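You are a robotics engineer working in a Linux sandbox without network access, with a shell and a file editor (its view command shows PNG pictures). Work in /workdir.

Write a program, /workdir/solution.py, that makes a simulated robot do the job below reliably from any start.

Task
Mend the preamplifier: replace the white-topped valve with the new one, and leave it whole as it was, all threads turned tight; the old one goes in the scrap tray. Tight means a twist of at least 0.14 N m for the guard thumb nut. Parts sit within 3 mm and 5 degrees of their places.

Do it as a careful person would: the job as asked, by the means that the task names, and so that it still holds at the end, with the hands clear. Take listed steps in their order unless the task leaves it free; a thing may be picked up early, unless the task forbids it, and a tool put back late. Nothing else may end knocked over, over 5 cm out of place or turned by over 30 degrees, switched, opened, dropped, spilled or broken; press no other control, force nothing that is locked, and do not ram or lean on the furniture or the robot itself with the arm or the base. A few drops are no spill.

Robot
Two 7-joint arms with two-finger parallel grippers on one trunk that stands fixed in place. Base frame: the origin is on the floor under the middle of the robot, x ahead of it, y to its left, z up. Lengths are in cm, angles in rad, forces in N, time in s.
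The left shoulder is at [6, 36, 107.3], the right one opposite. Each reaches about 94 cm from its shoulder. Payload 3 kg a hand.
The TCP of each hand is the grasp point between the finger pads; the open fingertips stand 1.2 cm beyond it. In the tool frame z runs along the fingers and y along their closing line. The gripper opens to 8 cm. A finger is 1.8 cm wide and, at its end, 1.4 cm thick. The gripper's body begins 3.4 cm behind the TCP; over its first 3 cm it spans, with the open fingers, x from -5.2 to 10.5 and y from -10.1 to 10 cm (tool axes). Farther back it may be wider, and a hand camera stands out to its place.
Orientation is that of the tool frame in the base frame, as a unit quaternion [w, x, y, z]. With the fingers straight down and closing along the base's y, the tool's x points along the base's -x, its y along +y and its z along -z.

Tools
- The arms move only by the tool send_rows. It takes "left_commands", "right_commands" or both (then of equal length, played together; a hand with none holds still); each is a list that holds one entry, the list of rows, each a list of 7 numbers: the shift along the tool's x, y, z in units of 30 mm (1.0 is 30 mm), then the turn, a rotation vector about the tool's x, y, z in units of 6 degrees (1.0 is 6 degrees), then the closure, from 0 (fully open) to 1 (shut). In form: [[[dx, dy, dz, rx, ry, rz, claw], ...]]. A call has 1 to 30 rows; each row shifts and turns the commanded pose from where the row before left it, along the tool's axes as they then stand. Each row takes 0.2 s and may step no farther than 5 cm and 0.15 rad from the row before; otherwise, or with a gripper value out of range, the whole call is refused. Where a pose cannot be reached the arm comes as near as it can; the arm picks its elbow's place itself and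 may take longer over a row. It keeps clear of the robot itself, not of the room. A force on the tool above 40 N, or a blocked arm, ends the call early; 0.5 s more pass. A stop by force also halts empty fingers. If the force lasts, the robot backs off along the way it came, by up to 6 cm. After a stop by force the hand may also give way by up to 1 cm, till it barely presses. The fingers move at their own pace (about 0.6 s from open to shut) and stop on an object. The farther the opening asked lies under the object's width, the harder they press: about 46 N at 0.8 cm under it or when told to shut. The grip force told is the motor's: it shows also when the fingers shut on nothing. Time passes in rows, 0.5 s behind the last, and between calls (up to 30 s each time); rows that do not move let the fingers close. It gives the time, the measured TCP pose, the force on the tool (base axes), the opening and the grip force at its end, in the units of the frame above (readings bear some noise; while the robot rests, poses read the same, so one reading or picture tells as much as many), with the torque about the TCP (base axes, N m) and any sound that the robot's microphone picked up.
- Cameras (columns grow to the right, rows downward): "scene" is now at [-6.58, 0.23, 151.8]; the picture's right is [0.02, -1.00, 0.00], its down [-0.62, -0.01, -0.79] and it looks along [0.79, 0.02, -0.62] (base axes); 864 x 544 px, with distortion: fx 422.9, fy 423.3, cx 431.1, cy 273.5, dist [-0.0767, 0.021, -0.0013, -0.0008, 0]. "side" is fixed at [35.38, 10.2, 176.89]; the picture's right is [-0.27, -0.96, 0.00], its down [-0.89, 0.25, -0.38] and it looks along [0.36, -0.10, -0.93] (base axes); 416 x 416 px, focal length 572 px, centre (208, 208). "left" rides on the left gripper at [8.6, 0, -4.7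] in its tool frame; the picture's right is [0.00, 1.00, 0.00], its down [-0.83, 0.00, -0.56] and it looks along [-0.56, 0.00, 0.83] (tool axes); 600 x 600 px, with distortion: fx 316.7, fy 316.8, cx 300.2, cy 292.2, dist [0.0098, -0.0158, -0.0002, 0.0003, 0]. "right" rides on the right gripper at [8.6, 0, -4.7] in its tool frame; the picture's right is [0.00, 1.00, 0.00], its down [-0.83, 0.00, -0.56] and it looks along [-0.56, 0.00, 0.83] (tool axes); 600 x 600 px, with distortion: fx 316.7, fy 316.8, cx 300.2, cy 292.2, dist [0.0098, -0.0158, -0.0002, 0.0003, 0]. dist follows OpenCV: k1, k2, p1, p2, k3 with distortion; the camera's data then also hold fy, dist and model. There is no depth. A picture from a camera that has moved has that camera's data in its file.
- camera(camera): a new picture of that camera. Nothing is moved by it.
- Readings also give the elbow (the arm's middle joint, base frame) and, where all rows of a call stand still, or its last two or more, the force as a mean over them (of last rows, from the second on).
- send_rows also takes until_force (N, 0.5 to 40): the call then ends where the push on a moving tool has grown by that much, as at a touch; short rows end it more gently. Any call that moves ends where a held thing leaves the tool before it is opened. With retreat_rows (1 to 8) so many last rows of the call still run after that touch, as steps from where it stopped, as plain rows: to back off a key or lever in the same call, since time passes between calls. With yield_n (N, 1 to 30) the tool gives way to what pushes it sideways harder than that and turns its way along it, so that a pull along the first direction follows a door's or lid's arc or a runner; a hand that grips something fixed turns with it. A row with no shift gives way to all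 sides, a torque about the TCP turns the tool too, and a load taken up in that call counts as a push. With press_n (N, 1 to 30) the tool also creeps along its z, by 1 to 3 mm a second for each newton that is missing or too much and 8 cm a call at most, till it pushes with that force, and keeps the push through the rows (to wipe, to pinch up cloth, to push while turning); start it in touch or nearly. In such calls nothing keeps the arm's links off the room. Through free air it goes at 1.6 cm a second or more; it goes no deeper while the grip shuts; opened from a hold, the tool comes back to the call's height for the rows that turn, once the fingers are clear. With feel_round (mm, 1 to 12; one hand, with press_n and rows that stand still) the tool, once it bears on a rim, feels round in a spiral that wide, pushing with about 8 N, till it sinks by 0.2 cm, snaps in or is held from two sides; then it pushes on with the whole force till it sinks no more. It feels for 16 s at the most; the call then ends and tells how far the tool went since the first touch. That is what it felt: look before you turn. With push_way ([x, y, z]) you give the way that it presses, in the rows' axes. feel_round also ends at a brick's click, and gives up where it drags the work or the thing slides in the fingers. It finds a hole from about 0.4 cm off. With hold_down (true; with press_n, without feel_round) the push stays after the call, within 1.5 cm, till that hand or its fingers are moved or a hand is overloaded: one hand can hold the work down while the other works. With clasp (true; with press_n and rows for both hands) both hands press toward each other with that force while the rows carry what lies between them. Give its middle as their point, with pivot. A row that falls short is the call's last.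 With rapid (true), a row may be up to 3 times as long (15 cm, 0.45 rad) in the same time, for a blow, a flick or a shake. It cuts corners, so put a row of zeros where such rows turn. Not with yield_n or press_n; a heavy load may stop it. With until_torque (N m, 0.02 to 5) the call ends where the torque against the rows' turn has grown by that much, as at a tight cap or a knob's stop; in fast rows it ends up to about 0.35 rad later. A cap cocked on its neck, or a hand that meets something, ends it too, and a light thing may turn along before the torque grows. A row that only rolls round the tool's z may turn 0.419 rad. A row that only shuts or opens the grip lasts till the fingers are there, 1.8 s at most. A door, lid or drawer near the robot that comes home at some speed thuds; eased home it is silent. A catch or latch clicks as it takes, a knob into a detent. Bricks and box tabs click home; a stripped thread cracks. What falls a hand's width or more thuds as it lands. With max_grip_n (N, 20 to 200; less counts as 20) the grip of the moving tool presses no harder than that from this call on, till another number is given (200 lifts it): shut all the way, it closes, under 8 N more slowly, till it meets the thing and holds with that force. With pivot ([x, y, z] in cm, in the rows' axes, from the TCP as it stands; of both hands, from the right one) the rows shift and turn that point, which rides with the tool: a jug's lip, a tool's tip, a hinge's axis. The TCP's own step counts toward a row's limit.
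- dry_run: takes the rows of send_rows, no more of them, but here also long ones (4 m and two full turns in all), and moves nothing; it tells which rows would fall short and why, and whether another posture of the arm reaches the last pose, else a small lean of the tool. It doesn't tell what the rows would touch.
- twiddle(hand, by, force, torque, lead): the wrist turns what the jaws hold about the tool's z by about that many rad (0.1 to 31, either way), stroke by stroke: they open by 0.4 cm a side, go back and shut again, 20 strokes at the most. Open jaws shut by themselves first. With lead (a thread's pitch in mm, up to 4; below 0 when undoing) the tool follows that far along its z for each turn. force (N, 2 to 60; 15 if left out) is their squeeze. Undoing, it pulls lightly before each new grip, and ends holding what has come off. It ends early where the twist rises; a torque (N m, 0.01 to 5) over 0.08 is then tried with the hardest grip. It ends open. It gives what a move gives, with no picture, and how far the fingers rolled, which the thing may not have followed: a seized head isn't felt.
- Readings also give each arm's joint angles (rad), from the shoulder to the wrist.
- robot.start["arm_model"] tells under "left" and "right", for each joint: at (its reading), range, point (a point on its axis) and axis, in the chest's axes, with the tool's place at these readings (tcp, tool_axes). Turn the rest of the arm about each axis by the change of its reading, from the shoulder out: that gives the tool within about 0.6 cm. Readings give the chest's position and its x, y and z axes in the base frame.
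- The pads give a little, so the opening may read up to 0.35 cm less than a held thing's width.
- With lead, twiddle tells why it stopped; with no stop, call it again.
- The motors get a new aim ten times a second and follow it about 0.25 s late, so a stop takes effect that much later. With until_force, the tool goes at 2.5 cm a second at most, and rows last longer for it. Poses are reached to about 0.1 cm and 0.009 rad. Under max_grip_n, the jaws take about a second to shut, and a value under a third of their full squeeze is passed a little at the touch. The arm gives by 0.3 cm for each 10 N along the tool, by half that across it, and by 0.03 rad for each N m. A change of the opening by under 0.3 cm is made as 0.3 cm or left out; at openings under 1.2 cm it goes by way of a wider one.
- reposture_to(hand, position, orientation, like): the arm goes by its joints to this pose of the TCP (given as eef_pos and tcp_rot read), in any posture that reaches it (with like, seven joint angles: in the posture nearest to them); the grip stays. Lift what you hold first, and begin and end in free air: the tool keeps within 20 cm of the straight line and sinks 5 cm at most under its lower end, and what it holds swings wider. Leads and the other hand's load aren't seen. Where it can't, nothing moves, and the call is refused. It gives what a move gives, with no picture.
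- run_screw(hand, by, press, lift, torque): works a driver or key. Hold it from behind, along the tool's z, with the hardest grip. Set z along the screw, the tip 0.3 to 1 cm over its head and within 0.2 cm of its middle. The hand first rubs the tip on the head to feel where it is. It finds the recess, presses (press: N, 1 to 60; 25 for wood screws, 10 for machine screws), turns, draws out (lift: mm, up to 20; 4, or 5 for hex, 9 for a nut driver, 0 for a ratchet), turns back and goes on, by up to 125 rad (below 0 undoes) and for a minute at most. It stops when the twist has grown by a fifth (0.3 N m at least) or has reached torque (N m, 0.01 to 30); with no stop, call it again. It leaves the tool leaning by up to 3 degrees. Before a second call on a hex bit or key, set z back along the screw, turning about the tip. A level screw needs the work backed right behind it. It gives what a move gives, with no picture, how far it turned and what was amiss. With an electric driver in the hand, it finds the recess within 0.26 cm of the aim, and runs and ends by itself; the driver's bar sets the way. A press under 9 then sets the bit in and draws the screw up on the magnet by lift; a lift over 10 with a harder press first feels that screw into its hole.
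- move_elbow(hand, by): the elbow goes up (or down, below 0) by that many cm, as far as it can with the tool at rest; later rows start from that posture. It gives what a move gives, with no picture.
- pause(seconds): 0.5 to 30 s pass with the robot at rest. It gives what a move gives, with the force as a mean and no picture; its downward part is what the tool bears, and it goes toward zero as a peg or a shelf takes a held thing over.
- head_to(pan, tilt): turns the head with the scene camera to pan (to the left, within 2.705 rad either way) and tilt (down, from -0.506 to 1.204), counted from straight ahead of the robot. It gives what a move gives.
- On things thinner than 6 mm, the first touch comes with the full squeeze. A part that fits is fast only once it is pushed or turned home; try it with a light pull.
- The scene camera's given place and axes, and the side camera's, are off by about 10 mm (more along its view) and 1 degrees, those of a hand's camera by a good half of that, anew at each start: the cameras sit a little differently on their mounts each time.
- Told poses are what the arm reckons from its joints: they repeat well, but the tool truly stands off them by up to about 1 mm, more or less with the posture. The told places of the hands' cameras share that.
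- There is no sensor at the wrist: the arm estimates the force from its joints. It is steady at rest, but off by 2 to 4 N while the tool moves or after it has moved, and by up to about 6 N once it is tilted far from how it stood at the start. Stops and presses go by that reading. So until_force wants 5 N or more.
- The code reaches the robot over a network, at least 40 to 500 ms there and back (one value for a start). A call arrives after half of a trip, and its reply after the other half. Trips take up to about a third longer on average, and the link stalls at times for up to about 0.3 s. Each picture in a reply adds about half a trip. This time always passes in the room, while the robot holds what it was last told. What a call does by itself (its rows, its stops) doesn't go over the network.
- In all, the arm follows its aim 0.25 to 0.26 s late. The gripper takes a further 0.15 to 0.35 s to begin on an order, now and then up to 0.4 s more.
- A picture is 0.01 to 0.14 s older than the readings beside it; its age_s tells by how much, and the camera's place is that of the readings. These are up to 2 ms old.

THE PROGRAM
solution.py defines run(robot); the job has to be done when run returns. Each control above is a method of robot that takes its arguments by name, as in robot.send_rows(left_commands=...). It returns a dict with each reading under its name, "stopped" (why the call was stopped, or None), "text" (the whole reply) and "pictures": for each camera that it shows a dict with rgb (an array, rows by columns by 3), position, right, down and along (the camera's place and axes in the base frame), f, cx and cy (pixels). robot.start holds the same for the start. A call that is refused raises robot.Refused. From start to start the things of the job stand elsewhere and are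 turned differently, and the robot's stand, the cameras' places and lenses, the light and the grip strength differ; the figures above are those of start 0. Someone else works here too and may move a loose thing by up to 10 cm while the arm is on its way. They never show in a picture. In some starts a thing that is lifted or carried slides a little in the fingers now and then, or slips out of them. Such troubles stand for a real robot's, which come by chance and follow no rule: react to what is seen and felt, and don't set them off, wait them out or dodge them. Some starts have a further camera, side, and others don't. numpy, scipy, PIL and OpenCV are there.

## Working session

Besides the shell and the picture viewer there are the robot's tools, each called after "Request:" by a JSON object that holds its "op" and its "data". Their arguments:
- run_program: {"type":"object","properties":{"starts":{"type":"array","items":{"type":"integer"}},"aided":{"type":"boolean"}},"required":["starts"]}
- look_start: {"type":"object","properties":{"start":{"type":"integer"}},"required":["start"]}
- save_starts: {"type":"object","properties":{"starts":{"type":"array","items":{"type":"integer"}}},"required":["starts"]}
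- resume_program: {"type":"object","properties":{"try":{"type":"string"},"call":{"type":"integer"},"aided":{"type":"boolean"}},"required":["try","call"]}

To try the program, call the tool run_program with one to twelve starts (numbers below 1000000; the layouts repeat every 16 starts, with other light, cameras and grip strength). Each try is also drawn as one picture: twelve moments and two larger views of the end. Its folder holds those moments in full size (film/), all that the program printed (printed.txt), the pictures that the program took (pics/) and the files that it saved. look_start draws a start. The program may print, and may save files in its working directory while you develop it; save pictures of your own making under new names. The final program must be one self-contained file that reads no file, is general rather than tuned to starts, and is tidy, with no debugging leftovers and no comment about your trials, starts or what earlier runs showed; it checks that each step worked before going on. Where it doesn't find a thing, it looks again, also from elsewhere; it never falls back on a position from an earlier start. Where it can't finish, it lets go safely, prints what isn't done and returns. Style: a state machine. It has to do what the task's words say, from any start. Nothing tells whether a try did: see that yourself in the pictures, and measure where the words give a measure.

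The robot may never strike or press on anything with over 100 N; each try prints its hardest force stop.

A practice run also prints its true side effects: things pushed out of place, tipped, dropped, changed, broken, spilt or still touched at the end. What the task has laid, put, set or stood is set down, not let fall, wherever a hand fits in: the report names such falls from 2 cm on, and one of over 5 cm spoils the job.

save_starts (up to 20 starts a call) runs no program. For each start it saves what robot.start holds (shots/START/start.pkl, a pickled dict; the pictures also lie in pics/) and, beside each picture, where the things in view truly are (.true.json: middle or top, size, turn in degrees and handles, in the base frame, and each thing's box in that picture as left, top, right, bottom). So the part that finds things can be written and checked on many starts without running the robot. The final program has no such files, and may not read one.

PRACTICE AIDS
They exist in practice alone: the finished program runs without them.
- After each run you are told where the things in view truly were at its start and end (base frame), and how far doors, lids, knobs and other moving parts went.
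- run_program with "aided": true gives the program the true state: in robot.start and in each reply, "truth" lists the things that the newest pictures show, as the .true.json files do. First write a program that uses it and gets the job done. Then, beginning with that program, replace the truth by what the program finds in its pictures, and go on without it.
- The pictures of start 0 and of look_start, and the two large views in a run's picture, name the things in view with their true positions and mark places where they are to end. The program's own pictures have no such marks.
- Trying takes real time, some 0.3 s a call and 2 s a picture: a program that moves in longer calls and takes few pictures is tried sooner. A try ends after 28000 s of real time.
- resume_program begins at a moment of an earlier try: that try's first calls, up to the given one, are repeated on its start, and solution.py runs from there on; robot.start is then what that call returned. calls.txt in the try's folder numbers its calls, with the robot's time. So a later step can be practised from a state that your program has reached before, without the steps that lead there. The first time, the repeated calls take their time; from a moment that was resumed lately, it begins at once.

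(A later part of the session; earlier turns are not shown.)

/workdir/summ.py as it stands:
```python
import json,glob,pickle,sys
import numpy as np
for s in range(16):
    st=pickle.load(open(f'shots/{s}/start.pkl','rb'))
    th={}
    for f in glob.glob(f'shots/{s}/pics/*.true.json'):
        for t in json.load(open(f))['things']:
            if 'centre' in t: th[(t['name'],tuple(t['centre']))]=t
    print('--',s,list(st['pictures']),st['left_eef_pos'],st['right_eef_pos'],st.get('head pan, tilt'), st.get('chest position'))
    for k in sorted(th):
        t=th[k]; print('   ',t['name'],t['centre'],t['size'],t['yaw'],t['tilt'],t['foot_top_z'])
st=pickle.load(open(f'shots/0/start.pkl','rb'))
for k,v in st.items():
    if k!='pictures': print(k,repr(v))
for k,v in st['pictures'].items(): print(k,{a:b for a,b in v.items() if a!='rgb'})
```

```bash
cd /workdir; cat dev/geo_fit.py; cat /tmp/g1.py; cat dev/lib0.py; cat dev/vis.py; cat dev/mont.py; ls runs shots shots/0 shots/0/pics
```

```text
# fit part sizes + hand-eye to saved pictures (dev only)
import sys; sys.path.insert(0,'/workdir/dev')
for f in ('00_head','10_geometry'): exec(open(f'/workdir/src/{f}.py').read())
import vis
from PIL import Image
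np.set_printoptions(suppress=True,precision=3,linewidth=150)
def camT(c):
    R=np.stack([c['right'],c['down'],c['along']],1); u,_,v=np.linalg.svd(R); return pose(c['position'],u@v)
def proj(c,T,P):
    Q=carry(inv(T),P); x=Q[...,0]/Q[...,2]; y=Q[...,1]/Q[...,2]
    k1,k2,p1,p2,k3=c['dist']; r=x*x+y*y; g=1+k1*r+k2*r*r+k3*r**3
    return np.stack([c['cx']+c['f']*(x*g+2*p1*x*y+p2*(r+2*x*x)),c['cy']+c['fy']*(y*g+p1*(r+2*y*y)+2*p2*x*y)],-1)
CAM=pose((8.6,0,-4.7),np.stack([[0,1,0],unit(np.array([-.8275,0,-.5615])),unit(np.array([-.5615,0,.8275]))],1))
def hand(g):
    o=[Box((-3.3,-10.4,-12),(3.3,10.4,-3.2),True)]
    for s in(-1,1): o+=[Box((-1.05,s*(g/2-.15),-1.4),(1.05,s*(g/2+1.6),1.35),True),Box((-1.2,s*(g/2),-3.6),(1.2,s*(g/2+2.9),-.6),True)]
    return o
def edges(c,uv,n,w):
    k=np.arange(-w-1,w+1.01,.5); t=np.stack([-n[:,1],n[:,0]],1)
    im=c['f32']; pr=0
    for a in(-1.5,0,1.5):
        g=(uv[:,None]+k[None,:,None]*n[:,None]+a*t[:,None]).astype(np.float32); pr=pr+cv2.remap(im,g[...,0],g[...,1],cv2.INTER_LINEAR)/3
    d=np.linalg.norm(pr[:,2:]-pr[:,:-2],axis=2); kk=k[1:-1]
    pk=(d[:,1:-1]>=d[:,2:])&(d[:,1:-1]>d[:,:-2])
    sc=np.where(pk,np.sqrt(d[:,1:-1])*np.exp(-.5*(kk[1:-1]/(.6*w))**2),0); i=sc.argmax(1)+1; r=np.arange(len(i))
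    a,b,cc=d[r,i-1],d[r,i],d[r,i+1]; off=kk[i]+.25*(a-cc)/np.minimum(a-2*b+cc,-1e-6)
    return off,np.where(sc.max(1)>0,b,0)
def solve(frames,par,free,sched,quiet=False):
    """frames: list of (cam dict, gap, scene(par)->[(shapes,T)], eye key)"""
    def camp(fr,par): return camT(fr[0])@twist(np.array([par[fr[3]+str(i)] for i in range(6)]))
    def cont(bodies,eye,counts=None):
        P=[];D=[]
        for sh,T in bodies:
            for s in sh:
                for p,d in s.outline(carry(inv(T),eye),.35): P.append(carry(T,p));D.append(d@T[:3,:3].T)
        return P,D
    for w in sched:
        Js=[];rs=[];ws=[];dbg=[]
        for fr in frames:
            c=fr[0]; c.setdefault('f32',cv2.GaussianBlur(c['rgb'].astype(np.float32),(0,0),.6))
            T=camp(fr,par); eye=T[:3,3]; B=fr[2](par,camT(c)@inv(CAM)); Pl,Dl=cont(B,eye); P=np.vstack(Pl);D=np.vstack(Dl)
            uv=proj(c,T,P); ok=~hidden(B+[(hand(fr[1]),camT(c)@inv(CAM))],eye,P)&(uv>8).all(1)&(uv<592).all(1)&(carry(inv(T),P)[:,2]>1)
            t=unit(proj(c,T,P+.01*D)-uv); n=np.stack([t[:,1],-t[:,0]],1)
            off,st=edges(c,uv[ok],n[ok],w); J=[]
            for k in free:
                e=1e-5; p2=dict(par); p2[k]+=e; P2=cont(fr[2](p2,camT(c)@inv(CAM)),eye)[0]
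                P2=np.vstack([b if a.shape==b.shape else a for a,b in zip(Pl,P2)])
                J.append(((proj(c,camp(fr,p2),P2[ok])-uv[ok])*n[ok]).sum(1)/e)
            Js.append(np.array(J).T); rs.append(off); ws.append(np.clip((st-4)/10,0,1)); dbg.append((uv[ok],n[ok],off,ws[-1]))
        J=np.vstack(Js);r=np.concatenate(rs);w0=np.concatenate(ws);x=np.zeros(len(free))
        for it in range(8):
            W=w0/(1+((r-J@x)/max(.4,w/5))**2)**2 if it else w0/(1+(r/w*2)**2)
            H=J.T@(J*W[:,None])+np.eye(len(free))*20; x=np.linalg.solve(H,J.T@(W*r))
        for k,v in zip(free,x): par[k]+=v
        if not quiet: print(w,'n',int((w0>.5).sum()),'med',np.median(np.abs((r-J@x)[w0>.5])).round(2))
    return dbg
def draw(c,d,s=2,crop=None):
    im=cv2.resize(c['rgb'],None,fx=s,fy=s,interpolation=cv2.INTER_CUBIC)
    for p,n,o,w in zip(*d): cv2.circle(im,tuple(np.round((p+.5)*s-.5).astype(int)),1,(0,255,0) if abs(o)<.8 and w>.2 else (255,0,0),-1)
    return im if crop is None else im[crop[1]*s:crop[3]*s,crop[0]*s:crop[2]*s]
exec(open('/workdir/dev/geo_fit.py').read())
par=dict(cx0=-3.8,cx1=7.2,cy=8,ch=4.4,tx0=3.6,tx1=6.6,ty=3.5,th=9,sr=1.6,sh=6.1,pr=.5,py=5.6,dr=.25,dh=15.5,plx=2.2,ply=6.8,plh=1.1,pls=.33,nr=1.03,nb=14.7,nh=.27,shr=1.92,shh=1.1,sht=13.1)
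def amp(p): return [Box((p['cx0'],-p['cy'],0),(p['cx1'],p['cy'],p['ch'])),Box((p['tx0'],-p['ty'],p['ch']),(p['tx1'],p['ty'],p['th'])),Box((-5,-7,1),(-3.8,-2,3.3),True)]+[s for y in(-1,1) for s in(Round(p['pr'],p['ch'],13.4,y=y*p['py'],rims=(0,1)),Round(p['dr'],13.4,p['dh'],y=y*p['py'],rims=(0,1)))]
def plate(p,holes=False): return [Box((-p['plx'],-p['ply'],13.4),(p['plx'],p['ply'],14.4)),Hole(p['plh'],14.4)]
def nut(p,y): return [Round(p['nr'],p['nb'],15.9,y=y*p['py']),Hole(p['nh'],15.9,y=y*p['py'])]
def shield(p): return [Round(p['shr'],p['ch'],p['sht']),Hole(p['shh'],p['sht'])]
def valve(p): return [Round(p['sr'],p['ch'],p['sh']),Round(1.55,6.1,8.2,plain=True),Round(1.4,8.2,12.8,plain=True)]
def at(p,k): return shift(p[k+'x'],p[k+'y'],p[k+'z'])@turn(EZ,p[k+'a'])
A='/workdir/runs/002_start0/pics/';B='/workdir/runs/005_start5/pics/'
par.update(Ax=76.1,Ay=5,Az=80,Aa=0,Bx=71.1,By=10,Bz=80,Ba=0)
for k in 'ab':
    for i in range(6): par[k+str(i)]=0
par['b0']=-.45
full=lambda p,H:[(amp(p)+plate(p)+nut(p,1)+nut(p,-1)+shield(p),at(p,'A'))]
fr=[(vis.load(A+n+'_left'),8,full,'a') for n in('003','006','008','010','013','015','017','022')]
fb=[(vis.load(B+'068_left'),7.3,lambda p,H:[(amp(p)+plate(p)+shield(p),at(p,'B'))],'b'),(vis.load(B+'066_left'),3.6,lambda p,H:[(amp(p)+plate(p)+shield(p),at(p,'B'))],'b')]
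fb+=[(vis.load(B+n+'_left'),5.6,lambda p,H:[(amp(p)+shield(p),at(p,'B'))],'b') for n in('088','090')]
fb+=[(vis.load(B+n+'_left'),5.6,lambda p,H:[(amp(p)+valve(p),at(p,'B'))],'b') for n in('111','113','115','117')]
fb+=[(vis.load('/workdir/runs/003_start5/pics/003_left'),3.6,lambda p,H:[(amp(p)+plate(p)+nut(p,1)+nut(p,-1)+shield(p),at(p,'B'))],'b')]
he=[k+str(i) for k in 'ab' for i in range(6)]
solve(fr+fb,par,he,[14,10,6,4])
dims='cx0 cx1 cy ch tx0 tx1 ty th sr sh pr dr dh plx ply plh nr nb nh shr shh sht'.split()
solve(fr+fb,par,'tx0 tx1 ty th'.split(),[16,12,8,4])
d=solve(fr+fb,par,he+dims+['Ax','Ay','Az','Aa','Bx','By','Bz','Ba'],[6,4,3,2,2])
print({k:round(float(v),3) for k,v in par.items()})
al=fr+fb
Image.fromarray(np.vstack([np.hstack([draw(al[i][0],d[i],1) for i in r]) for r in ((3,5,7),(8,10,13))])).save('/tmp/a.png')
import numpy as np, time, os, sys
np.set_printoptions(suppress=True)
from scipy.spatial.transform import Rotation as Rot
DOWN=np.array([[-1.,0,0],[0,1,0],[0,0,-1]])
def Rz(a): return Rot.from_euler('z',a,degrees=True).as_matrix()
def Ry(a): return Rot.from_euler('y',a,degrees=True).as_matrix()
def Rx(a): return Rot.from_euler('x',a,degrees=True).as_matrix()
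def q2R(q): return Rot.from_quat([q[1],q[2],q[3],q[0]]).as_matrix()
def R2q(R):
    q=Rot.from_matrix(R).as_quat(); return [float(q[3]),float(q[0]),float(q[1]),float(q[2])]
class Bot:
    def __init__(s,robot):
        s.r=robot; s.last=dict(robot.start); s.claw={h:(0. if robot.start[h+'_finger_gap']>7.8 else 1.) for h in('left','right')}
    def upd(s,rep,tag=''):
        for k,v in rep.items(): s.last[k]=v
        return rep
    def pose(s,h): return np.array(s.last[h+'_eef_pos'],float),q2R(s.last[h+'_tcp_rot'])
    def show(s,h,tag=''):
        L=s.last; p,R=s.pose(h)
        print(f"[{tag}] t={L['time_s']} p={p} rv={np.round(np.degrees(Rot.from_matrix(R@DOWN.T).as_rotvec()),1)} F={L[h+'_ft_force']} M={L[h+'_moment']} gap={L[h+'_finger_gap']} gf={L[h+'_grip_force']} {('q='+str(L[h+'_joint angles'])) if tag=='q' else ''} {(L['stopped'] or '')[:70]} {L.get('sound','')}")
    def rows(s,h,p1,R1=None,claw=None,step=3.5,astep=0.13,p0=None,R0=None):
        if p0 is None: p0,R0=s.pose(h)
        if R1 is None: R1=R0
        if claw is None: claw=s.claw[h]
        d=np.array(p1,float)-p0; rv=Rot.from_matrix(R0.T@R1).as_rotvec()
        n=int(max(1,np.ceil(np.linalg.norm(d)/step),np.ceil(np.linalg.norm(rv)/astep)))
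        out=[]
        for i in range(n):
            R=R0@Rot.from_rotvec(rv*i/n).as_matrix()
            out.append([*map(float,R.T@d/n/3),*map(float,np.degrees(rv/n)/6),float(claw)])
        return out
    def send(s,h,rows,**k):
        for i in range(0,len(rows),30):
            rep=s.upd(s.r.send_rows(**{h+'_commands':[rows[i:i+30]]},**k))
            s.claw[h]=rows[min(i+29,len(rows)-1)][6]
            if rep['stopped']: break
        return rep
    def move(s,h,p1,R1=None,claw=None,step=3.5,astep=0.13,tag='',**k):
        rep=s.send(h,s.rows(h,p1,R1,claw,step,astep),**k); s.show(h,tag); return rep
    def grip(s,h,claw,n=1,**k):
        rep=s.send(h,[[0,0,0,0,0,0,float(claw)]]*n,**k); s.show(h,'grip'); return rep
    def cam(s,c): 
        rep=s.upd(s.r.camera(camera=c)); return rep['pictures'][c]
    def truth(s,names=None):
        for t in s.last.get('truth',[]):
            if 'centre' in t and (names is None or any(n in t['name'] for n in names) and 'leaflet' not in t['name']): print('    T',t['name'],t['centre'],t['yaw'],t['tilt'])
    def call(s,name,h,**k):
        rep=s.upd(getattr(s.r,name)(hand=h,**k)); s.show(h,name)
        print('   ',[l for l in rep['text'].split('\n') if not l.startswith(('left_','right_','chest','head','time_s','truth','left joints','right joints'))]); return rep
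    def extra(s):
        print('   ',[l for l in s.last['text'].split('\n') if not l.startswith(('left_','right_','chest','head','time_s','truth','left joints','right joints'))])
    def exact(s,h,p,R,tag=''):
        s.send(h,s.rows(h,p,R)+[[0,0,0,0,0,0,s.claw[h]]]); s.show(h,tag)

class Bot2(Bot):
    """tracks the commanded pose"""
    def __init__(s,robot):
        super().__init__(robot); s.cmd={h:s.pose(h) for h in('left','right')}
    def rows(s,h,p1,R1=None,claw=None,step=3.5,astep=0.13):
        return super().rows(h,p1,R1,claw,step,astep,*s.cmd[h])
    def send(s,h,rows,**k):
        rep=super().send(h,rows,**k)
        if rep['stopped'] or 'press_n' in k: s.cmd[h]=s.pose(h)
        else:
            p,R=s.cmd[h]
            for r in rows: p=p+R@np.array(r[:3])*3; R=R@Rot.from_rotvec(np.radians(np.array(r[3:6])*6)).as_matrix()
            s.cmd[h]=(p,R)
        return rep
    def call(s,name,h,**k):
        rep=super().call(name,h,**k); s.cmd[h]=s.pose(h); return rep
    def sync(s,h,p,R):
        s.upd(s.r.reposture_to(hand=h,position=list(map(float,p)),orientation=R2q(R),like=s.last[h+'_joint angles'])); s.cmd[h]=(np.array(p,float),R); s.show(h,'sync')
import numpy as np, cv2, json
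from PIL import Image
def load(path):
    path=path.replace('.png','').replace('.json','')
    d=json.load(open(path+'.json'))
    for k in ('position','right','down','along'): d[k]=np.array(d[k],float)
    d['rgb']=np.array(Image.open(path+'.png').convert('RGB')); return d
def proj(c,P):
    P=np.asarray(P,float)-c['position']
    z=P@c['along']; x=P@c['right']/z; y=P@c['down']/z
    k1,k2,p1,p2,k3=c.get('dist',[0]*5); r=x*x+y*y; g=1+k1*r+k2*r*r+k3*r**3
    return np.stack([c['cx']+c['f']*(x*g+2*p1*x*y+p2*(r+2*x*x)),c['cy']+c.get('fy',c['f'])*(y*g+p1*(r+2*y*y)+2*p2*x*y)],-1)
def ray(c,uv):
    K=np.array([[c['f'],0,c['cx']],[0,c.get('fy',c['f']),c['cy']],[0,0,1]])
    n=cv2.undistortPoints(np.array(uv,float).reshape(-1,1,2),K,np.array(c.get('dist',[0]*5),float)).reshape(-1,2)
    return n[:,:1]*c['right']+n[:,1:]*c['down']+c['along']
def onz(c,uv,z):
    d=ray(c,uv); return c['position']+d*((z-c['position'][2])/d[:,2:])
def ortho(c,x0,x1,y0,y1,z,s=10):
    xs=np.arange(x1,x0,-1/s); ys=np.arange(y1,y0,-1/s)
    X,Y=np.meshgrid(xs,ys,indexing='ij'); uv=proj(c,np.stack([X,Y,0*X+z],-1)).astype(np.float32)
    return cv2.remap(c['rgb'],uv[...,0],uv[...,1],cv2.INTER_CUBIC)
import sys
from PIL import Image, ImageDraw
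# usage: mont.py out cols scale [crop l,t,r,b|-] files...
out,cols,sc,crop=sys.argv[1],int(sys.argv[2]),float(sys.argv[3]),sys.argv[4]
ims=[]
for f in sys.argv[5:]:
    im=Image.open(f).convert('RGB')
    if crop!='-': im=im.crop(tuple(map(int,crop.split(','))))
    im=im.resize((int(im.width*sc),int(im.height*sc)),Image.LANCZOS)
    ImageDraw.Draw(im).text((2,2),'/'.join(f.split('/')[-3::2]),fill=(255,255,0))
    ims.append(im)
w=max(i.width for i in ims);h=max(i.height for i in ims)
W=Image.new('RGB',(w*cols,h*((len(ims)+cols-1)//cols)))
for k,i in enumerate(ims): W.paste(i,((k%cols)*w,(k//cols)*h))
W.save(out)
runs:
002_start0
003_start5
004_start5
005_start5
006_start5
007_start5
008_start5
009_start5
010_start5
011_start5
012_start5
013_start5

shots:
0
1
10
11
12
13
14
15
2
3
4
5
6
7
8
9

shots/0:
pics
start.pkl

shots/0/pics:
000_left.json
000_left.png
000_left.true.json
000_right.json
000_right.png
000_right.true.json
000_scene.json
000_scene.png
000_scene.true.json
000_side.json
000_side.png
000_side.true.json
```

```bash
cd /workdir; python dev/mont.py /tmp/a.png 2 1 - start0/pics/000_scene.png start0/pics/000_left.png shots/7/pics/000_scene.png shots/7/pics/000_left.png; python summ.py; cat shots/0/pics/000_left.true.json | head -c 3000
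```

```text
-- 0 ['scene', 'right', 'left', 'side'] [58.99, 34.84, 112.26] [53.74, -19.84, 116.05] [0.023, 0.663] [0.02, -0.01, 107.31]
    fern [93.0, 43.0, 91.9] [23.5, 23.5, 23.8] -90.0 0 [80.0, 103.8]
    guard plate [76.1, 5.0, 93.9] [13.6, 4.4, 1.0] -90.0 0 [93.4, 94.4]
    guard thumb nut [76.1, -0.6, 95.1] [2.1, 2.0, 1.5] -90.0 0 [94.4, 95.9]
    guard thumb nut [76.1, 10.6, 95.1] [2.1, 2.0, 1.5] -90.0 0 [94.4, 95.9]
    scrap tray [77.2, -16.3, 81.2] [12.5, 7.5, 2.4] -98.0 0 [80.0, 82.4]
    valve [73.6, 22.3, 81.5] [3.2, 3.2, 8.2] 145.0 93 [79.5, 83.6]
    valve holder [78.5, 18.8, 81.0] [5.0, 5.0, 2.0] -71.0 0 [80.0, 82.0]
    valve shield [76.1, 5.0, 88.8] [3.9, 3.8, 8.7] -90.0 0 [84.4, 93.1]
    white-topped valve [76.1, 5.0, 88.7] [3.2, 3.2, 8.2] -90.0 0 [84.6, 92.8]
-- 1 ['scene', 'right', 'left', 'side'] [51.0, 35.43, 121.15] [56.35, -4.89, 114.4] [0.12, 0.7] [-0.0, -0.0, 107.3]
    guard plate [66.1, 20.0, 93.9] [13.6, 4.4, 1.0] -90.0 0 [93.4, 94.4]
    guard thumb nut [66.1, 14.4, 95.1] [2.1, 2.0, 1.5] -90.0 0 [94.4, 95.9]
    guard thumb nut [66.1, 25.6, 95.1] [2.1, 2.0, 1.5] -90.0 0 [94.4, 95.9]
    marker pen [90.3, -8.3, 87.1] [13.5, 2.0, 1.8] 17.0 90 [80.4, 93.9]
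    pen [87.6, -11.5, 87.5] [14.2, 1.2, 1.0] 29.0 83 [80.3, 94.6]
    pen [89.9, -12.8, 87.5] [14.2, 1.2, 1.0] 91.0 96 [80.3, 94.6]
    pen [92.5, -8.6, 87.5] [14.2, 1.2, 1.0] -152.0 91 [80.3, 94.6]
    pencil [87.3, -8.4, 88.9] [17.2, 0.8, 0.8] -29.0 83 [80.3, 97.5]
    pencil [92.8, -11.6, 88.9] [17.2, 0.8, 0.8] 150.0 96 [80.3, 97.5]
    scrap tray [69.1, -13.7, 81.2] [12.5, 7.5, 2.4] -62.0 0 [80.0, 82.4]
    valve [69.1, 39.4, 81.5] [3.2, 3.2, 8.2] 94.0 93 [79.2, 83.9]
    valve holder [69.3, 33.8, 81.0] [5.0, 5.0, 2.0] -123.0 0 [80.0, 82.0]
    valve preamplifier [67.3, 20.0, 87.7] [16.0, 12.1, 15.5] -90.0 0 [80.0, 95.5]
    valve shield [66.1, 20.0, 88.8] [3.9, 3.8, 8.7] -90.0 0 [84.4, 93.1]
    white-topped valve [66.1, 20.0, 88.7] [3.2, 3.2, 8.2] -90.0 0 [84.6, 92.8]
-- 2 ['scene', 'right', 'left', 'side'] [48.89, 18.96, 115.93] [54.75, -16.1, 111.64] [-0.082, 0.7] [-0.01, -0.01, 107.31]
    guard plate [76.1, 5.0, 93.9] [13.6, 4.4, 1.0] -90.0 0 [93.4, 94.4]
    guard thumb nut [76.1, -0.6, 95.1] [2.1, 2.0, 1.5] -90.0 0 [94.4, 95.9]
    guard thumb nut [76.1, 10.6, 95.1] [2.1, 2.0, 1.5] -90.0 0 [94.4, 95.9]
    scrap tray [77.5, -22.2, 81.2] [12.5, 7.5, 2.4] -76.0 0 [80.0, 82.4]
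    valve [81.5, 25.0, 81.5] [3.2, 3.2, 8.2] -130.0 93 [79.5, 83.6]
    valve holder [74.7, 23.6, 81.0] [5.0, 5.0, 2.0] -117.0 0 [80.0, 82.0]
    valve preamplifier [77.3, 5.0, 87.7] [16.0, 12.1, 15.5] -90.0 0 [80.0, 95.5]
    valve shield [76.1, 5.0, 88.8] [3.9, 3.8, 8.7] -90.0 0 [84.4, 93.1]
    white-topped valve [76.1, 5.0, 88.7] [3.2, 3.2, 8.2] -90.0 0 [84.6, 92.8]
-- 3 ['scene', 'right', 'left', 'side'] [54.91, 40.93, 115.97] [64.92, -21.36, 118.86] [0.044, 0.698] [0.01, -0.01, 107.3]
    guard plate [76.1, 15.0, 93.9] [13.6, 4.4, 1.0] -90.0 0 [93.4, 94.4]
    guard thumb nut [76.1, 9.4, 95.1] [2.1, 2.0, 1.5] -90.0 0 [94.4, 95.9]
    guard thumb nut [76.1, 20.6, 95.1] [2.1, 2.0, 1.5] -90.0 0 [94.4, 95.9]
    pencil [97.3, -13.4, 88.9] [17.2, 0.8, 0.8] -29.0 83 [80.3, 97.5]
    scrap tray [80.2, -20.0, 81.2] [12.5, 7.5, 2.4] -61.0 0 [80.0, 82.4]
    valve [74.5, 40.7, 81.5] [3.2, 3.2, 8.2] -75.0 93 [79.5, 83.6]
    valve shield [76.1, 15.0, 88.8] [3.9, 3.8, 8.7] -90.0 0 [84.4, 93.1]
    white-topped valve [76.1, 15.0, 88.7] [3.2, 3.2, 8.2] -90.0 0 [84.6, 92.8]
-- 4 ['scene', 'right', 'left', 'side'] [56.4, 29.63, 114.6] [61.04, -25.82, 111.6] [0.042, 0.66] [-0.0, 0.0, 107.3]
    guard plate [76.1, 5.0, 93.9] [13.6, 4.4, 1.0] -90.0 0 [93.4, 94.4]
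    guard thumb nut [76.1, -0.6, 95.1] [2.1, 2.0, 1.5] -90.0 0 [94.4, 95.9]
    guard thumb nut [76.1, 10.6, 95.1] [2.1, 2.0, 1.5] -90.0 0 [94.4, 95.9]
    pen [97.6, -26.5, 87.5] [14.2, 1.2, 1.0] 29.0 83 [80.3, 94.6]
    pencil [97.3, -23.4, 88.9] [17.2, 0.8, 0.8] -29.0 83 [80.3, 97.5]
    scrap tray [78.3, -14.8, 81.2] [12.5, 7.5, 2.4] -58.0 0 [80.0, 82.4]
    valve [78.5, 25.6, 81.5] [3.2, 3.2, 8.2] -97.0 93 [79.5, 83.6]
    valve holder [78.2, 18.3, 81.0] [5.0, 5.0, 2.0] -82.0 0 [80.0, 82.0]
    valve shield [76.1, 5.0, 88.8] [3.9, 3.8, 8.7] -90.0 0 [84.4, 93.1]
    white-topped valve [76.1, 5.0, 88.7] [3.2, 3.2, 8.2] -90.0 0 [84.6, 92.8]
-- 5 ['scene', 'right', 'left', 'side'] [55.01, 30.34, 111.74] [53.42, -17.08, 121.53] [0.066, 0.689] [0.02, 0.0, 107.31]
    guard plate [71.1, 10.0, 93.9] [13.6, 4.4, 1.0] -90.0 0 [93.4, 94.4]
    guard thumb nut [71.1, 4.4, 95.1] [2.1, 2.0, 1.5] -90.0 0 [94.4, 95.9]
    guard thumb nut [71.1, 15.6, 95.1] [2.1, 2.0, 1.5] -90.0 0 [94.4, 95.9]
    valve [71.8, 34.0, 81.5] [3.2, 3.2, 8.2] 119.0 93 [79.5, 83.6]
    valve holder [72.1, 23.8, 81.0] [5.0, 5.0, 2.0] -92.0 0 [80.0, 82.0]
    valve preamplifier [72.3, 10.0, 87.7] [16.0, 12.1, 15.5] -90.0 0 [80.0, 95.5]
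    valve shield [71.1, 10.0, 88.8] [3.9, 3.8, 8.7] -90.0 0 [84.4, 93.1]
    white-topped valve [71.1, 10.0, 88.7] [3.2, 3.2, 8.2] -90.0 0 [84.6, 92.8]
-- 6 ['scene', 'right', 'left', 'side'] [59.19, 27.16, 113.94] [63.29, -14.06, 113.33] [0.03, 0.682] [0.01, -0.01, 107.3]
    guard plate [71.1, 10.0, 93.9] [13.6, 4.4, 1.0] -90.0 0 [93.4, 94.4]
    guard thumb nut [71.1, 4.4, 95.1] [2.1, 2.0, 1.5] -90.0 0 [94.4, 95.9]
    guard thumb nut [71.1, 15.6, 95.1] [2.1, 2.0, 1.5] -90.0 0 [94.4, 95.9]
    marker pen [95.3, -18.3, 87.1] [13.5, 2.0, 1.8] 17.0 90 [80.4, 93.9]
    pen [92.6, -21.5, 87.5] [14.2, 1.2, 1.0] 29.0 83 [80.3, 94.6]
    pen [94.9, -22.8, 87.5] [14.2, 1.2, 1.0] 91.0 96 [80.3, 94.6]
    pen [97.5, -18.6, 87.5] [14.2, 1.2, 1.0] -152.0 91 [80.3, 94.6]
    pencil [92.3, -18.4, 88.9] [17.2, 0.8, 0.8] -29.0 83 [80.3, 97.5]
    pencil [97.8, -21.6, 88.9] [17.2, 0.8, 0.8] 150.0 96 [80.3, 97.5]
    scrap tray [83.6, -18.6, 81.2] [12.5, 7.5, 2.4] -100.0 0 [80.0, 82.4]
    valve [71.9, 20.4, 81.5] [3.2, 3.2, 8.2] 56.0 93 [79.5, 83.6]
    valve holder [73.1, 26.3, 81.0] [5.0, 5.0, 2.0] -122.0 0 [80.0, 82.0]
    valve preamplifier [72.3, 10.0, 87.7] [16.0, 12.1, 15.5] -90.0 0 [80.0, 95.5]
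    valve shield [71.1, 10.0, 88.8] [3.9, 3.8, 8.7] -90.0 0 [84.4, 93.1]
    white-topped valve [71.1, 10.0, 88.7] [3.2, 3.2, 8.2] -90.0 0 [84.6, 92.8]
-- 7 ['scene', 'right', 'left', 'side'] [54.31, 27.01, 115.69] [49.88, -14.17, 122.2] [-0.028, 0.721] [-0.0, 0.01, 107.3]
    guard plate [66.1, 10.0, 93.9] [13.6, 4.4, 1.0] -90.0 0 [93.4, 94.4]
    guard thumb nut [66.1, 4.4, 95.1] [2.1, 2.0, 1.5] -90.0 0 [94.4, 95.9]
    guard thumb nut [66.1, 15.6, 95.1] [2.1, 2.0, 1.5] -90.0 0 [94.4, 95.9]
    valve [65.5, -6.8, 81.5] [3.2, 3.2, 8.2] -91.0 93 [79.5, 83.6]
    valve holder [63.6, 23.4, 81.0] [5.0, 5.0, 2.0] -77.0 0 [80.0, 82.0]
    valve preamplifier [67.3, 10.0, 87.7] [16.0, 12.1, 15.5] -90.0 0 [80.0, 95.5]
    valve shield [66.1, 10.0, 88.8] [3.9, 3.8, 8.7] -90.0 0 [84.4, 93.1]
    white-topped valve [66.1, 10.0, 88.7] [3.2, 3.2, 8.2] -90.0 0 [84.6, 92.8]
-- 8 ['scene', 'right', 'left', 'side'] [48.73, 30.88, 117.37] [56.82, -18.57, 116.41] [0.133, 0.686] [-0.01, 0.01, 107.29]
    guard plate [76.1, 15.0, 93.9] [13.6, 4.4, 1.0] -90.0 0 [93.4, 94.4]
    guard thumb nut [76.1, 9.4, 95.1] [2.1, 2.0, 1.5] -90.0 0 [94.4, 95.9]
    guard thumb nut [76.1, 20.6, 95.1] [2.1, 2.0, 1.5] -90.0 0 [94.4, 95.9]
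    scrap tray [78.3, -19.1, 81.2] [12.5, 7.5, 2.4] -95.0 0 [80.0, 82.4]
    valve [77.5, 40.3, 81.5] [3.2, 3.2, 8.2] 158.0 93 [79.5, 83.6]
    valve shield [76.1, 15.0, 88.8] [3.9, 3.8, 8.7] -90.0 0 [84.4, 93.1]
    white-topped valve [76.1, 15.0, 88.7] [3.2, 3.2, 8.2] -90.0 0 [84.6, 92.8]
-- 9 ['scene', 'right', 'left', 'side'] [51.26, 23.88, 115.82] [52.53, -19.56, 117.33] [0.08, 0.724] [-0.01, 0.02, 107.31]
    guard plate [71.1, 0.0, 93.9] [13.6, 4.4, 1.0] -90.0 0 [93.4, 94.4]
    guard thumb nut [71.1, -5.6, 95.1] [2.1, 2.0, 1.5] -90.0 0 [94.4, 95.9]
    guard thumb nut [71.1, 5.6, 95.1] [2.1, 2.0, 1.5] -90.0 0 [94.4, 95.9]
    scrap tray [72.6, -24.3, 81.2] [12.5, 7.5, 2.4] -127.0 0 [80.0, 82.4]
    valve [72.3, 26.4, 81.5] [3.2, 3.2, 8.2] 35.0 93 [79.5, 83.6]
    valve holder [73.6, 13.5, 81.0] [5.0, 5.0, 2.0] -111.0 0 [80.0, 82.0]
    valve preamplifier [72.3, 0.0, 87.7] [16.0, 12.1, 15.5] -90.0 0 [80.0, 95.5]
    valve shield [71.1, 0.0, 88.8] [3.9, 3.8, 8.7] -90.0 0 [84.4, 93.1]
    white-topped valve [71.1, 0.0, 88.7] [3.2, 3.2, 8.2] -90.0 0 [84.6, 92.8]
-- 10 ['scene', 'right', 'left', 'side'] [56.31, 34.37, 117.4] [62.91, -24.47, 114.15] [0.058, 0.681] [0.01, -0.02, 107.3]
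    guard plate [71.1, 10.0, 93.9] [13.6, 4.4, 1.0] -90.0 0 [93.4, 94.4]
    guard thumb nut [71.1, 4.4, 95.1] [2.1, 2.0, 1.5] -90.0 0 [94.4, 95.9]
    guard thumb nut [71.1, 15.6, 95.1] [2.1, 2.0, 1.5] -90.0 0 [94.4, 95.9]
    marker pen [95.3, -18.3, 87.1] [13.5, 2.0, 1.8] 17.0 90 [80.4, 93.9]
    pen [92.6, -21.5, 87.5] [14.2, 1.2, 1.0] 29.0 83 [80.3, 94.6]
    pen [94.9, -22.8, 87.5] [14.2, 1.2, 1.0] 91.0 96 [80.3, 94.6]
    pen [97.5, -18.6, 87.5] [14.2, 1.2, 1.0] -152.0 91 [80.3, 94.6]
    pen pot [95.0, -20.0, 84.9] [8.0, 8.0, 9.8] -90.0 0 [80.0, 89.8]
    pencil [92.3, -18.4, 88.9] [17.2, 0.8, 0.8] -29.0 83 [80.3, 97.5]
    pencil [97.8, -21.6, 88.9] [17.2, 0.8, 0.8] 150.0 96 [80.3, 97.5]
    scrap tray [79.2, -18.2, 81.2] [12.5, 7.5, 2.4] -88.0 0 [80.0, 82.4]
    valve [67.6, 26.2, 81.5] [3.2, 3.2, 8.2] -55.0 93 [79.5, 83.5]
    valve holder [72.7, 25.1, 81.0] [5.0, 5.0, 2.0] -57.0 0 [80.0, 82.0]
    valve shield [71.1, 10.0, 88.8] [3.9, 3.8, 8.7] -90.0 0 [84.4, 93.1]
    white-topped valve [71.1, 10.0, 88.7] [3.2, 3.2, 8.2] -90.0 0 [84.6, 92.8]
-- 11 ['scene', 'right', 'left', 'side'] [57.68, 39.23, 117.34] [65.35, -18.63, 119.84] [0.162, 0.764] [0.01, 0.02, 107.3]
    fern [78.0, 53.0, 91.9] [23.5, 23.5, 23.8] -90.0 0 [80.0, 103.8]
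    guard plate [61.1, 15.0, 93.9] [13.6, 4.4, 1.0] -90.0 0 [93.4, 94.4]
    guard thumb nut [61.1, 9.4, 95.1] [2.1, 2.0, 1.5] -90.0 0 [94.4, 95.9]
    guard thumb nut [61.1, 20.6, 95.1] [2.1, 2.0, 1.5] -90.0 0 [94.4, 95.9]
    marker pen [85.3, -13.3, 87.1] [13.5, 2.0, 1.8] 17.0 90 [80.4, 93.9]
    pen [82.6, -16.5, 87.5] [14.2, 1.2, 1.0] 29.0 83 [80.3, 94.6]
    pen [84.9, -17.8, 87.5] [14.2, 1.2, 1.0] 91.0 96 [80.3, 94.6]
    pen [87.5, -13.6, 87.5] [14.2, 1.2, 1.0] -152.0 91 [80.3, 94.6]
    pencil [82.3, -13.4, 88.9] [17.2, 0.8, 0.8] -29.0 83 [80.3, 97.5]
    pencil [87.8, -16.6, 88.9] [17.2, 0.8, 0.8] 150.0 96 [80.3, 97.5]
    scrap tray [64.0, -20.1, 81.2] [12.5, 7.5, 2.4] -67.0 0 [80.0, 82.4]
    valve [57.0, 34.7, 81.5] [3.2, 3.2, 8.2] -49.0 93 [79.5, 83.6]
    valve holder [65.8, 31.7, 81.0] [5.0, 5.0, 2.0] -103.0 0 [80.0, 82.0]
    valve shield [61.1, 15.0, 88.8] [3.9, 3.8, 8.7] -90.0 0 [84.4, 93.1]
    white-topped valve [61.1, 15.0, 88.7] [3.2, 3.2, 8.2] -90.0 0 [84.6, 92.8]
-- 12 ['scene', 'right', 'left', 'side'] [49.92, 29.07, 120.87] [67.03, -14.53, 114.55] [0.059, 0.674] [0.0, 0.01, 107.29]
    guard plate [76.1, 10.0, 93.9] [13.6, 4.4, 1.0] -90.0 0 [93.4, 94.4]
    guard thumb nut [76.1, 4.4, 95.1] [2.1, 2.0, 1.5] -90.0 0 [94.4, 95.9]
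    guard thumb nut [76.1, 15.6, 95.1] [2.1, 2.0, 1.5] -90.0 0 [94.4, 95.9]
    marker pen [100.3, -18.3, 87.1] [13.5, 2.0, 1.8] 17.0 90 [80.4, 93.9]
    pen [97.6, -21.5, 87.5] [14.2, 1.2, 1.0] 29.0 83 [80.3, 94.6]
    pen [99.9, -22.8, 87.5] [14.2, 1.2, 1.0] 91.0 96 [80.3, 94.6]
    pen [102.5, -18.6, 87.5] [14.2, 1.2, 1.0] -152.0 91 [80.3, 94.6]
    pencil [97.3, -18.4, 88.9] [17.2, 0.8, 0.8] -29.0 83 [80.3, 97.5]
    pencil [102.8, -21.6, 88.9] [17.2, 0.8, 0.8] 150.0 96 [80.3, 97.5]
    scrap tray [75.9, -13.8, 81.2] [12.5, 7.5, 2.4] -89.0 0 [80.0, 82.4]
    valve [74.8, 32.5, 81.5] [3.2, 3.2, 8.2] -104.0 93 [79.5, 83.6]
    valve preamplifier [77.3, 10.0, 87.7] [16.0, 12.1, 15.5] -90.0 0 [80.0, 95.5]
    valve shield [76.1, 10.0, 88.8] [3.9, 3.8, 8.7] -90.0 0 [84.4, 93.1]
    white-topped valve [76.1, 10.0, 88.7] [3.2, 3.2, 8.2] -90.0 0 [84.6, 92.8]
-- 13 ['scene', 'right', 'left', 'side'] [58.13, 30.97, 116.34] [68.51, -10.81, 113.37] [0.168, 0.731] [0.01, 0.01, 107.28]
    guard plate [71.1, 15.0, 93.9] [13.6, 4.4, 1.0] -90.0 0 [93.4, 94.4]
    guard thumb nut [71.1, 9.4, 95.1] [2.1, 2.0, 1.5] -90.0 0 [94.4, 95.9]
    guard thumb nut [71.1, 20.6, 95.1] [2.1, 2.0, 1.5] -90.0 0 [94.4, 95.9]
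    marker pen [95.3, -13.3, 87.1] [13.5, 2.0, 1.8] 17.0 90 [80.4, 93.9]
    pen [92.6, -16.5, 87.5] [14.2, 1.2, 1.0] 29.0 83 [80.3, 94.6]
    pen [94.9, -17.8, 87.5] [14.2, 1.2, 1.0] 91.0 96 [80.3, 94.6]
    pen [97.5, -13.6, 87.5] [14.2, 1.2, 1.0] -152.0 91 [80.3, 94.6]
    pen pot [95.0, -15.0, 84.9] [8.0, 8.0, 9.8] -90.0 0 [80.0, 89.8]
    pencil [92.3, -13.4, 88.9] [17.2, 0.8, 0.8] -29.0 83 [80.3, 97.5]
    pencil [97.8, -16.6, 88.9] [17.2, 0.8, 0.8] 150.0 96 [80.3, 97.5]
    scrap tray [73.6, -19.8, 81.2] [12.5, 7.5, 2.4] -57.0 0 [80.0, 82.4]
    valve [69.2, 39.5, 81.5] [3.2, 3.2, 8.2] 82.0 93 [79.5, 83.6]
    valve holder [75.6, 31.6, 81.0] [5.0, 5.0, 2.0] -93.0 0 [80.0, 82.0]
    valve shield [71.1, 15.0, 88.8] [3.9, 3.8, 8.7] -90.0 0 [84.4, 93.1]
    white-topped valve [71.1, 15.0, 88.7] [3.2, 3.2, 8.2] -90.0 0 [84.6, 92.8]
-- 14 ['scene', 'right', 'left', 'side'] [61.88, 24.42, 118.34] [58.53, -15.45, 115.16] [0.052, 0.7] [0.02, -0.02, 107.3]
    guard plate [71.1, 5.0, 93.9] [13.6, 4.4, 1.0] -90.0 0 [93.4, 94.4]
    guard thumb nut [71.1, -0.6, 95.1] [2.1, 2.0, 1.5] -90.0 0 [94.4, 95.9]
    guard thumb nut [71.1, 10.6, 95.1] [2.1, 2.0, 1.5] -90.0 0 [94.4, 95.9]
    pen [92.6, -26.5, 87.5] [14.2, 1.2, 1.0] 29.0 83 [80.3, 94.6]
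    pencil [92.3, -23.4, 88.9] [17.2, 0.8, 0.8] -29.0 83 [80.3, 97.5]
    scrap tray [70.6, -17.0, 81.2] [12.5, 7.5, 2.4] -94.0 0 [80.0, 82.4]
    valve [66.9, 29.1, 81.5] [3.2, 3.2, 8.2] -103.0 93 [79.5, 83.6]
    valve holder [71.5, 19.1, 81.0] [5.0, 5.0, 2.0] -114.0 0 [80.0, 82.0]
    valve preamplifier [72.3, 5.0, 87.7] [16.0, 12.1, 15.5] -90.0 0 [80.0, 95.5]
    valve shield [71.1, 5.0, 88.8] [3.9, 3.8, 8.7] -90.0 0 [84.4, 93.1]
    white-topped valve [71.1, 5.0, 88.7] [3.2, 3.2, 8.2] -90.0 0 [84.6, 92.8]
-- 15 ['scene', 'right', 'left', 'side'] [56.84, 24.25, 113.2] [50.34, -17.2, 120.16] [-0.007, 0.648] [-0.0, 0.03, 107.31]
    guard plate [76.1, 5.0, 93.9] [13.6, 4.4, 1.0] -90.0 0 [93.4, 94.4]
    guard thumb nut [76.1, -0.6, 95.1] [2.1, 2.0, 1.5] -90.0 0 [94.4, 95.9]
    guard thumb nut [76.1, 10.6, 95.1] [2.1, 2.0, 1.5] -90.0 0 [94.4, 95.9]
    valve [83.9, 19.6, 81.5] [3.2, 3.2, 8.2] -57.0 93 [79.5, 83.6]
    valve holder [76.0, 23.2, 81.0] [5.0, 5.0, 2.0] -96.0 0 [80.0, 82.0]
    valve preamplifier [77.3, 5.0, 87.7] [16.0, 12.1, 15.5] -90.0 0 [80.0, 95.5]
    valve shield [76.1, 5.0, 88.8] [3.9, 3.8, 8.7] -90.0 0 [84.4, 93.1]
    white-topped valve [76.1, 5.0, 88.7] [3.2, 3.2, 8.2] -90.0 0 [84.6, 92.8]
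stopped None
text 'time_s: 0.0\nleft_eef_pos: [58.99, 34.84, 112.26]\nleft_tcp_rot: [0.0, 0.0, 1.0, 0.0]\nleft_ft_force: [0.0, 0.0, 0.0]\nleft_moment: [0.0, 0.0, 0.0]\nleft_finger_gap: 8.01\nleft_grip_force: 0.0\nleft_joint angles: [0.03, -0.087, -0.007, 2.037, -0.002, 1.194, 0.023]\nleft_elbow: [11.49, 35.89, 139.48]\nright_eef_pos: [53.74, -19.84, 116.05]\nright_tcp_rot: [-0.001, 0.0, 1.0, 0.0]\nright_ft_force: [0.0, 0.0, 0.0]\nright_moment: [0.0, 0.0, 0.0]\nright_finger_gap: 8.01\nright_grip_force: 0.0\nright_joint angles: [0.222, -0.18, 0.098, 2.04, 0.017, 1.283, 0.312]\nright_elbow: [8.19, -34.7, 139.92]\nchest position: [0.02, -0.01, 107.31]\nchest axes: [[1.0, -0.0002, 0.0], [0.0002, 1.0, 0.0], [0.0, 0.0, 1.0]]\nhead pan, tilt: [0.023, 0.663]'
time_s 0.0
left_eef_pos [58.99, 34.84, 112.26]
left_tcp_rot [0.0, 0.0, 1.0, 0.0]
left_ft_force [0.0, 0.0, 0.0]
left_moment [0.0, 0.0, 0.0]
left_finger_gap 8.01
left_grip_force 0.0
left_joint angles [0.03, -0.087, -0.007, 2.037, -0.002, 1.194, 0.023]
left_elbow [11.49, 35.89, 139.48]
right_eef_pos [53.74, -19.84, 116.05]
right_tcp_rot [-0.001, 0.0, 1.0, 0.0]
right_ft_force [0.0, 0.0, 0.0]
right_moment [0.0, 0.0, 0.0]
right_finger_gap 8.01
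right_grip_force 0.0
right_joint angles [0.222, -0.18, 0.098, 2.04, 0.017, 1.283, 0.312]
right_elbow [8.19, -34.7, 139.92]
chest position [0.02, -0.01, 107.31]
chest axes [[1.0, -0.0002, 0.0], [0.0002, 1.0, 0.0], [0.0, 0.0, 1.0]]
head pan, tilt [0.023, 0.663]
arm_model {'left': {'at': [0.02985, -0.08692, -0.0075, 2.03593, -0.00105, 1.19311, 0.02251], 'range': [[-2.86234, 2.86234], [-1.72788, 1.72788], [-2.86234, 2.86234], [0.10472, 3.03687], [-2.86234, 2.86234], [-0.57596, 3.12414], [-3.64774, 2.07694]], 'point': [[6.0, 36.0, 0.0], [6.0, 36.0, 0.0], [3.26, 36.08, 31.48], [11.47, 35.9, 32.2], [50.2, 35.03, 25.68], [50.2, 35.03, 25.68], [58.99, 34.84, 14.98]], 'axis': [[0.0, 0.0, -1.0], [0.0298, 0.9996, 0.0], [0.0868, -0.0026, -0.9962], [0.0223, 0.9998, -0.0007], [-0.9291, 0.0209, 0.3693], [0.0226, 0.9997, 0.0003], [0.0005, -0.0003, 1.0]], 'slides': [False, False, False, False, False, False, False], 'tcp': [58.98, 34.84, 4.98], 'tool_axes': [[-1.0, 0.0001, 0.0005], [0.0001, 1.0, 0.0003], [-0.0005, 0.0003, -1.0]]}, 'right': {'at': [0.22235, -0.18012, 0.09704, 2.04029, 0.0178, 1.28264, 0.31294], 'range': [[-2.86234, 2.86234], [-1.72788, 1.72788], [-2.86234, 2.86234], [0.10472, 3.03687], [-2.86234, 2.86234], [-0.57596, 3.12414], [-3.64774, 2.07694]], 'point': [[6.0, -36.0, 0.0], [6.0, -36.0, 0.0], [0.48, -37.25, 31.09], [8.18, -34.69, 32.56], [45.39, -22.5, 29.48], [45.39, -22.5, 29.48], [53.75, -19.81, 18.76]], 'axis': [[0.0, 0.0, 1.0], [-0.2205, 0.9754, 0.0], [-0.1747, -0.0395, 0.9838], [-0.3124, 0.9498, -0.0173], [0.9118, 0.2947, -0.2861], [-0.3076, 0.9515, -0.0002], [-0.0018, -0.0008, -1.0]], 'slides': [False, False, False, False, False, False, False], 'tcp': [53.73, -19.81, 8.76], 'tool_axes': [[-1.0, 0.0003, 0.0018], [0.0003, 1.0, -0.0008], [-0.0018, -0.0008, -1.0]]}}
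scene {'position': array([ -6.58,   0.23, 151.8 ]), 'right': array([ 0.0231, -0.9997,  0.    ]), 'down': array([-0.6152, -0.0142, -0.7882]), 'along': array([ 0.788 ,  0.0182, -0.6154]), 'f': 422.9, 'cx': 431.1, 'cy': 273.5, 'fy': 423.3, 'dist': array([-0.0767,  0.021 , -0.0013, -0.0008,  0.    ]), 'model': 'radial', 'age_s': 0.044}
right {'position': array([ 45.25, -19.83, 120.75]), 'right': array([ 9.0e-04,  1.0e+00, -1.3e-03]), 'down': array([ 8.284e-01, -1.000e-04,  5.602e-01]), 'along': array([ 0.5602, -0.0017, -0.8284]), 'f': 316.7, 'cx': 300.2, 'cy': 292.2, 'fy': 316.8, 'dist': array([ 0.0098, -0.0158, -0.0002,  0.0003,  0.    ]), 'model': 'radial', 'age_s': 0.027}
left {'position': array([ 50.46,  34.85, 116.95]), 'right': array([ 8.e-04,  1.e+00, -1.e-04]), 'down': array([ 8.275e-01, -5.000e-04,  5.615e-01]), 'along': array([ 5.615e-01, -5.000e-04, -8.275e-01]), 'f': 316.7, 'cx': 300.2, 'cy': 292.2, 'fy': 316.8, 'dist': array([ 0.0098, -0.0158, -0.0002,  0.0003,  0.    ]), 'model': 'radial', 'age_s': 0.025}
side {'position': array([ 35.38,  10.2 , 176.89]), 'right': array([-0.2678, -0.9635,  0.    ]), 'down': array([-0.8924,  0.248 , -0.377 ]), 'along': array([ 0.3633, -0.101 , -0.9262]), 'f': 571.5, 'cx': 208.0, 'cy': 208.0, 'age_s': 0.094}
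{"time_s": 0.0, "things": [{"name": "guard plate", "centre": [76.1, 5.0, 93.9], "size": [13.6, 4.4, 1.0], "yaw": -90.0, "tilt": 0, "foot_top_z": [93.4, 94.4], "box": [-22, 346, 100, 382]}, {"name": "valve", "centre": [73.6, 22.3, 81.5], "size": [3.2, 3.2, 8.2], "yaw": 145.0, "tilt": 93, "foot_top_z": [79.5, 83.6], "box": [179, 269, 240, 300]}, {"name": "valve shield", "centre": [76.1, 5.0, 88.8], "size": [3.9, 3.8, 8.7], "yaw": -90.0, "tilt": 0, "foot_top_z": [84.4, 93.1], "box": [21, 300, 93, 369]}, {"name": "guard thumb nut", "centre": [76.1, 10.6, 95.1], "size": [2.1, 2.0, 1.5], "yaw": -90.0, "tilt": 0, "foot_top_z": [94.4, 95.9], "box": [58, 365, 86, 387]}, {"name": "guard thumb nut", "centre": [76.1, -0.6, 95.1], "size": [2.1, 2.0, 1.5], "yaw": -90.0, "tilt": 0, "foot_top_z": [94.4, 95.9], "box": [-22, 365, -16, 380]}, {"name": "white-topped valve", "centre": [76.1, 5.0, 88.7], "size": [3.2, 3.2, 8.2], "yaw": -90.0, "tilt": 0, "foot_top_z": [84.6, 92.8]}, {"name": "scrap tray", "top": [77.2, -16.3, 80.4], "size": [11.4, 6.4], "yaw": -98.0}, {"name": "valve holder", "centre": [78.5, 18.8, 81.0], "size": [5.0, 5.0, 2.0], "yaw": -71.0, "tilt": 0, "foot_top_z": [80.0, 82.0], "box": [166, 293, 216, 331]}, {"name": "scrap tray", "centre": [77.2, -16.3, 81.2], "size": [12.5, 7.5, 2.4], "yaw": -98.0, "tilt": 0, "foot_top_z": [80.0, 82.4], "box": [-22, 282, 7, 332]}, {"name": "fern", "centre": [93.0, 43.0, 91.9], "size": [23.5, 23.5, 23.8], "yaw": -90.0, "tilt": 0, "foot_top_z": [80.0, 103.8], "box": [271, 357, 431, 530]}]}
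```

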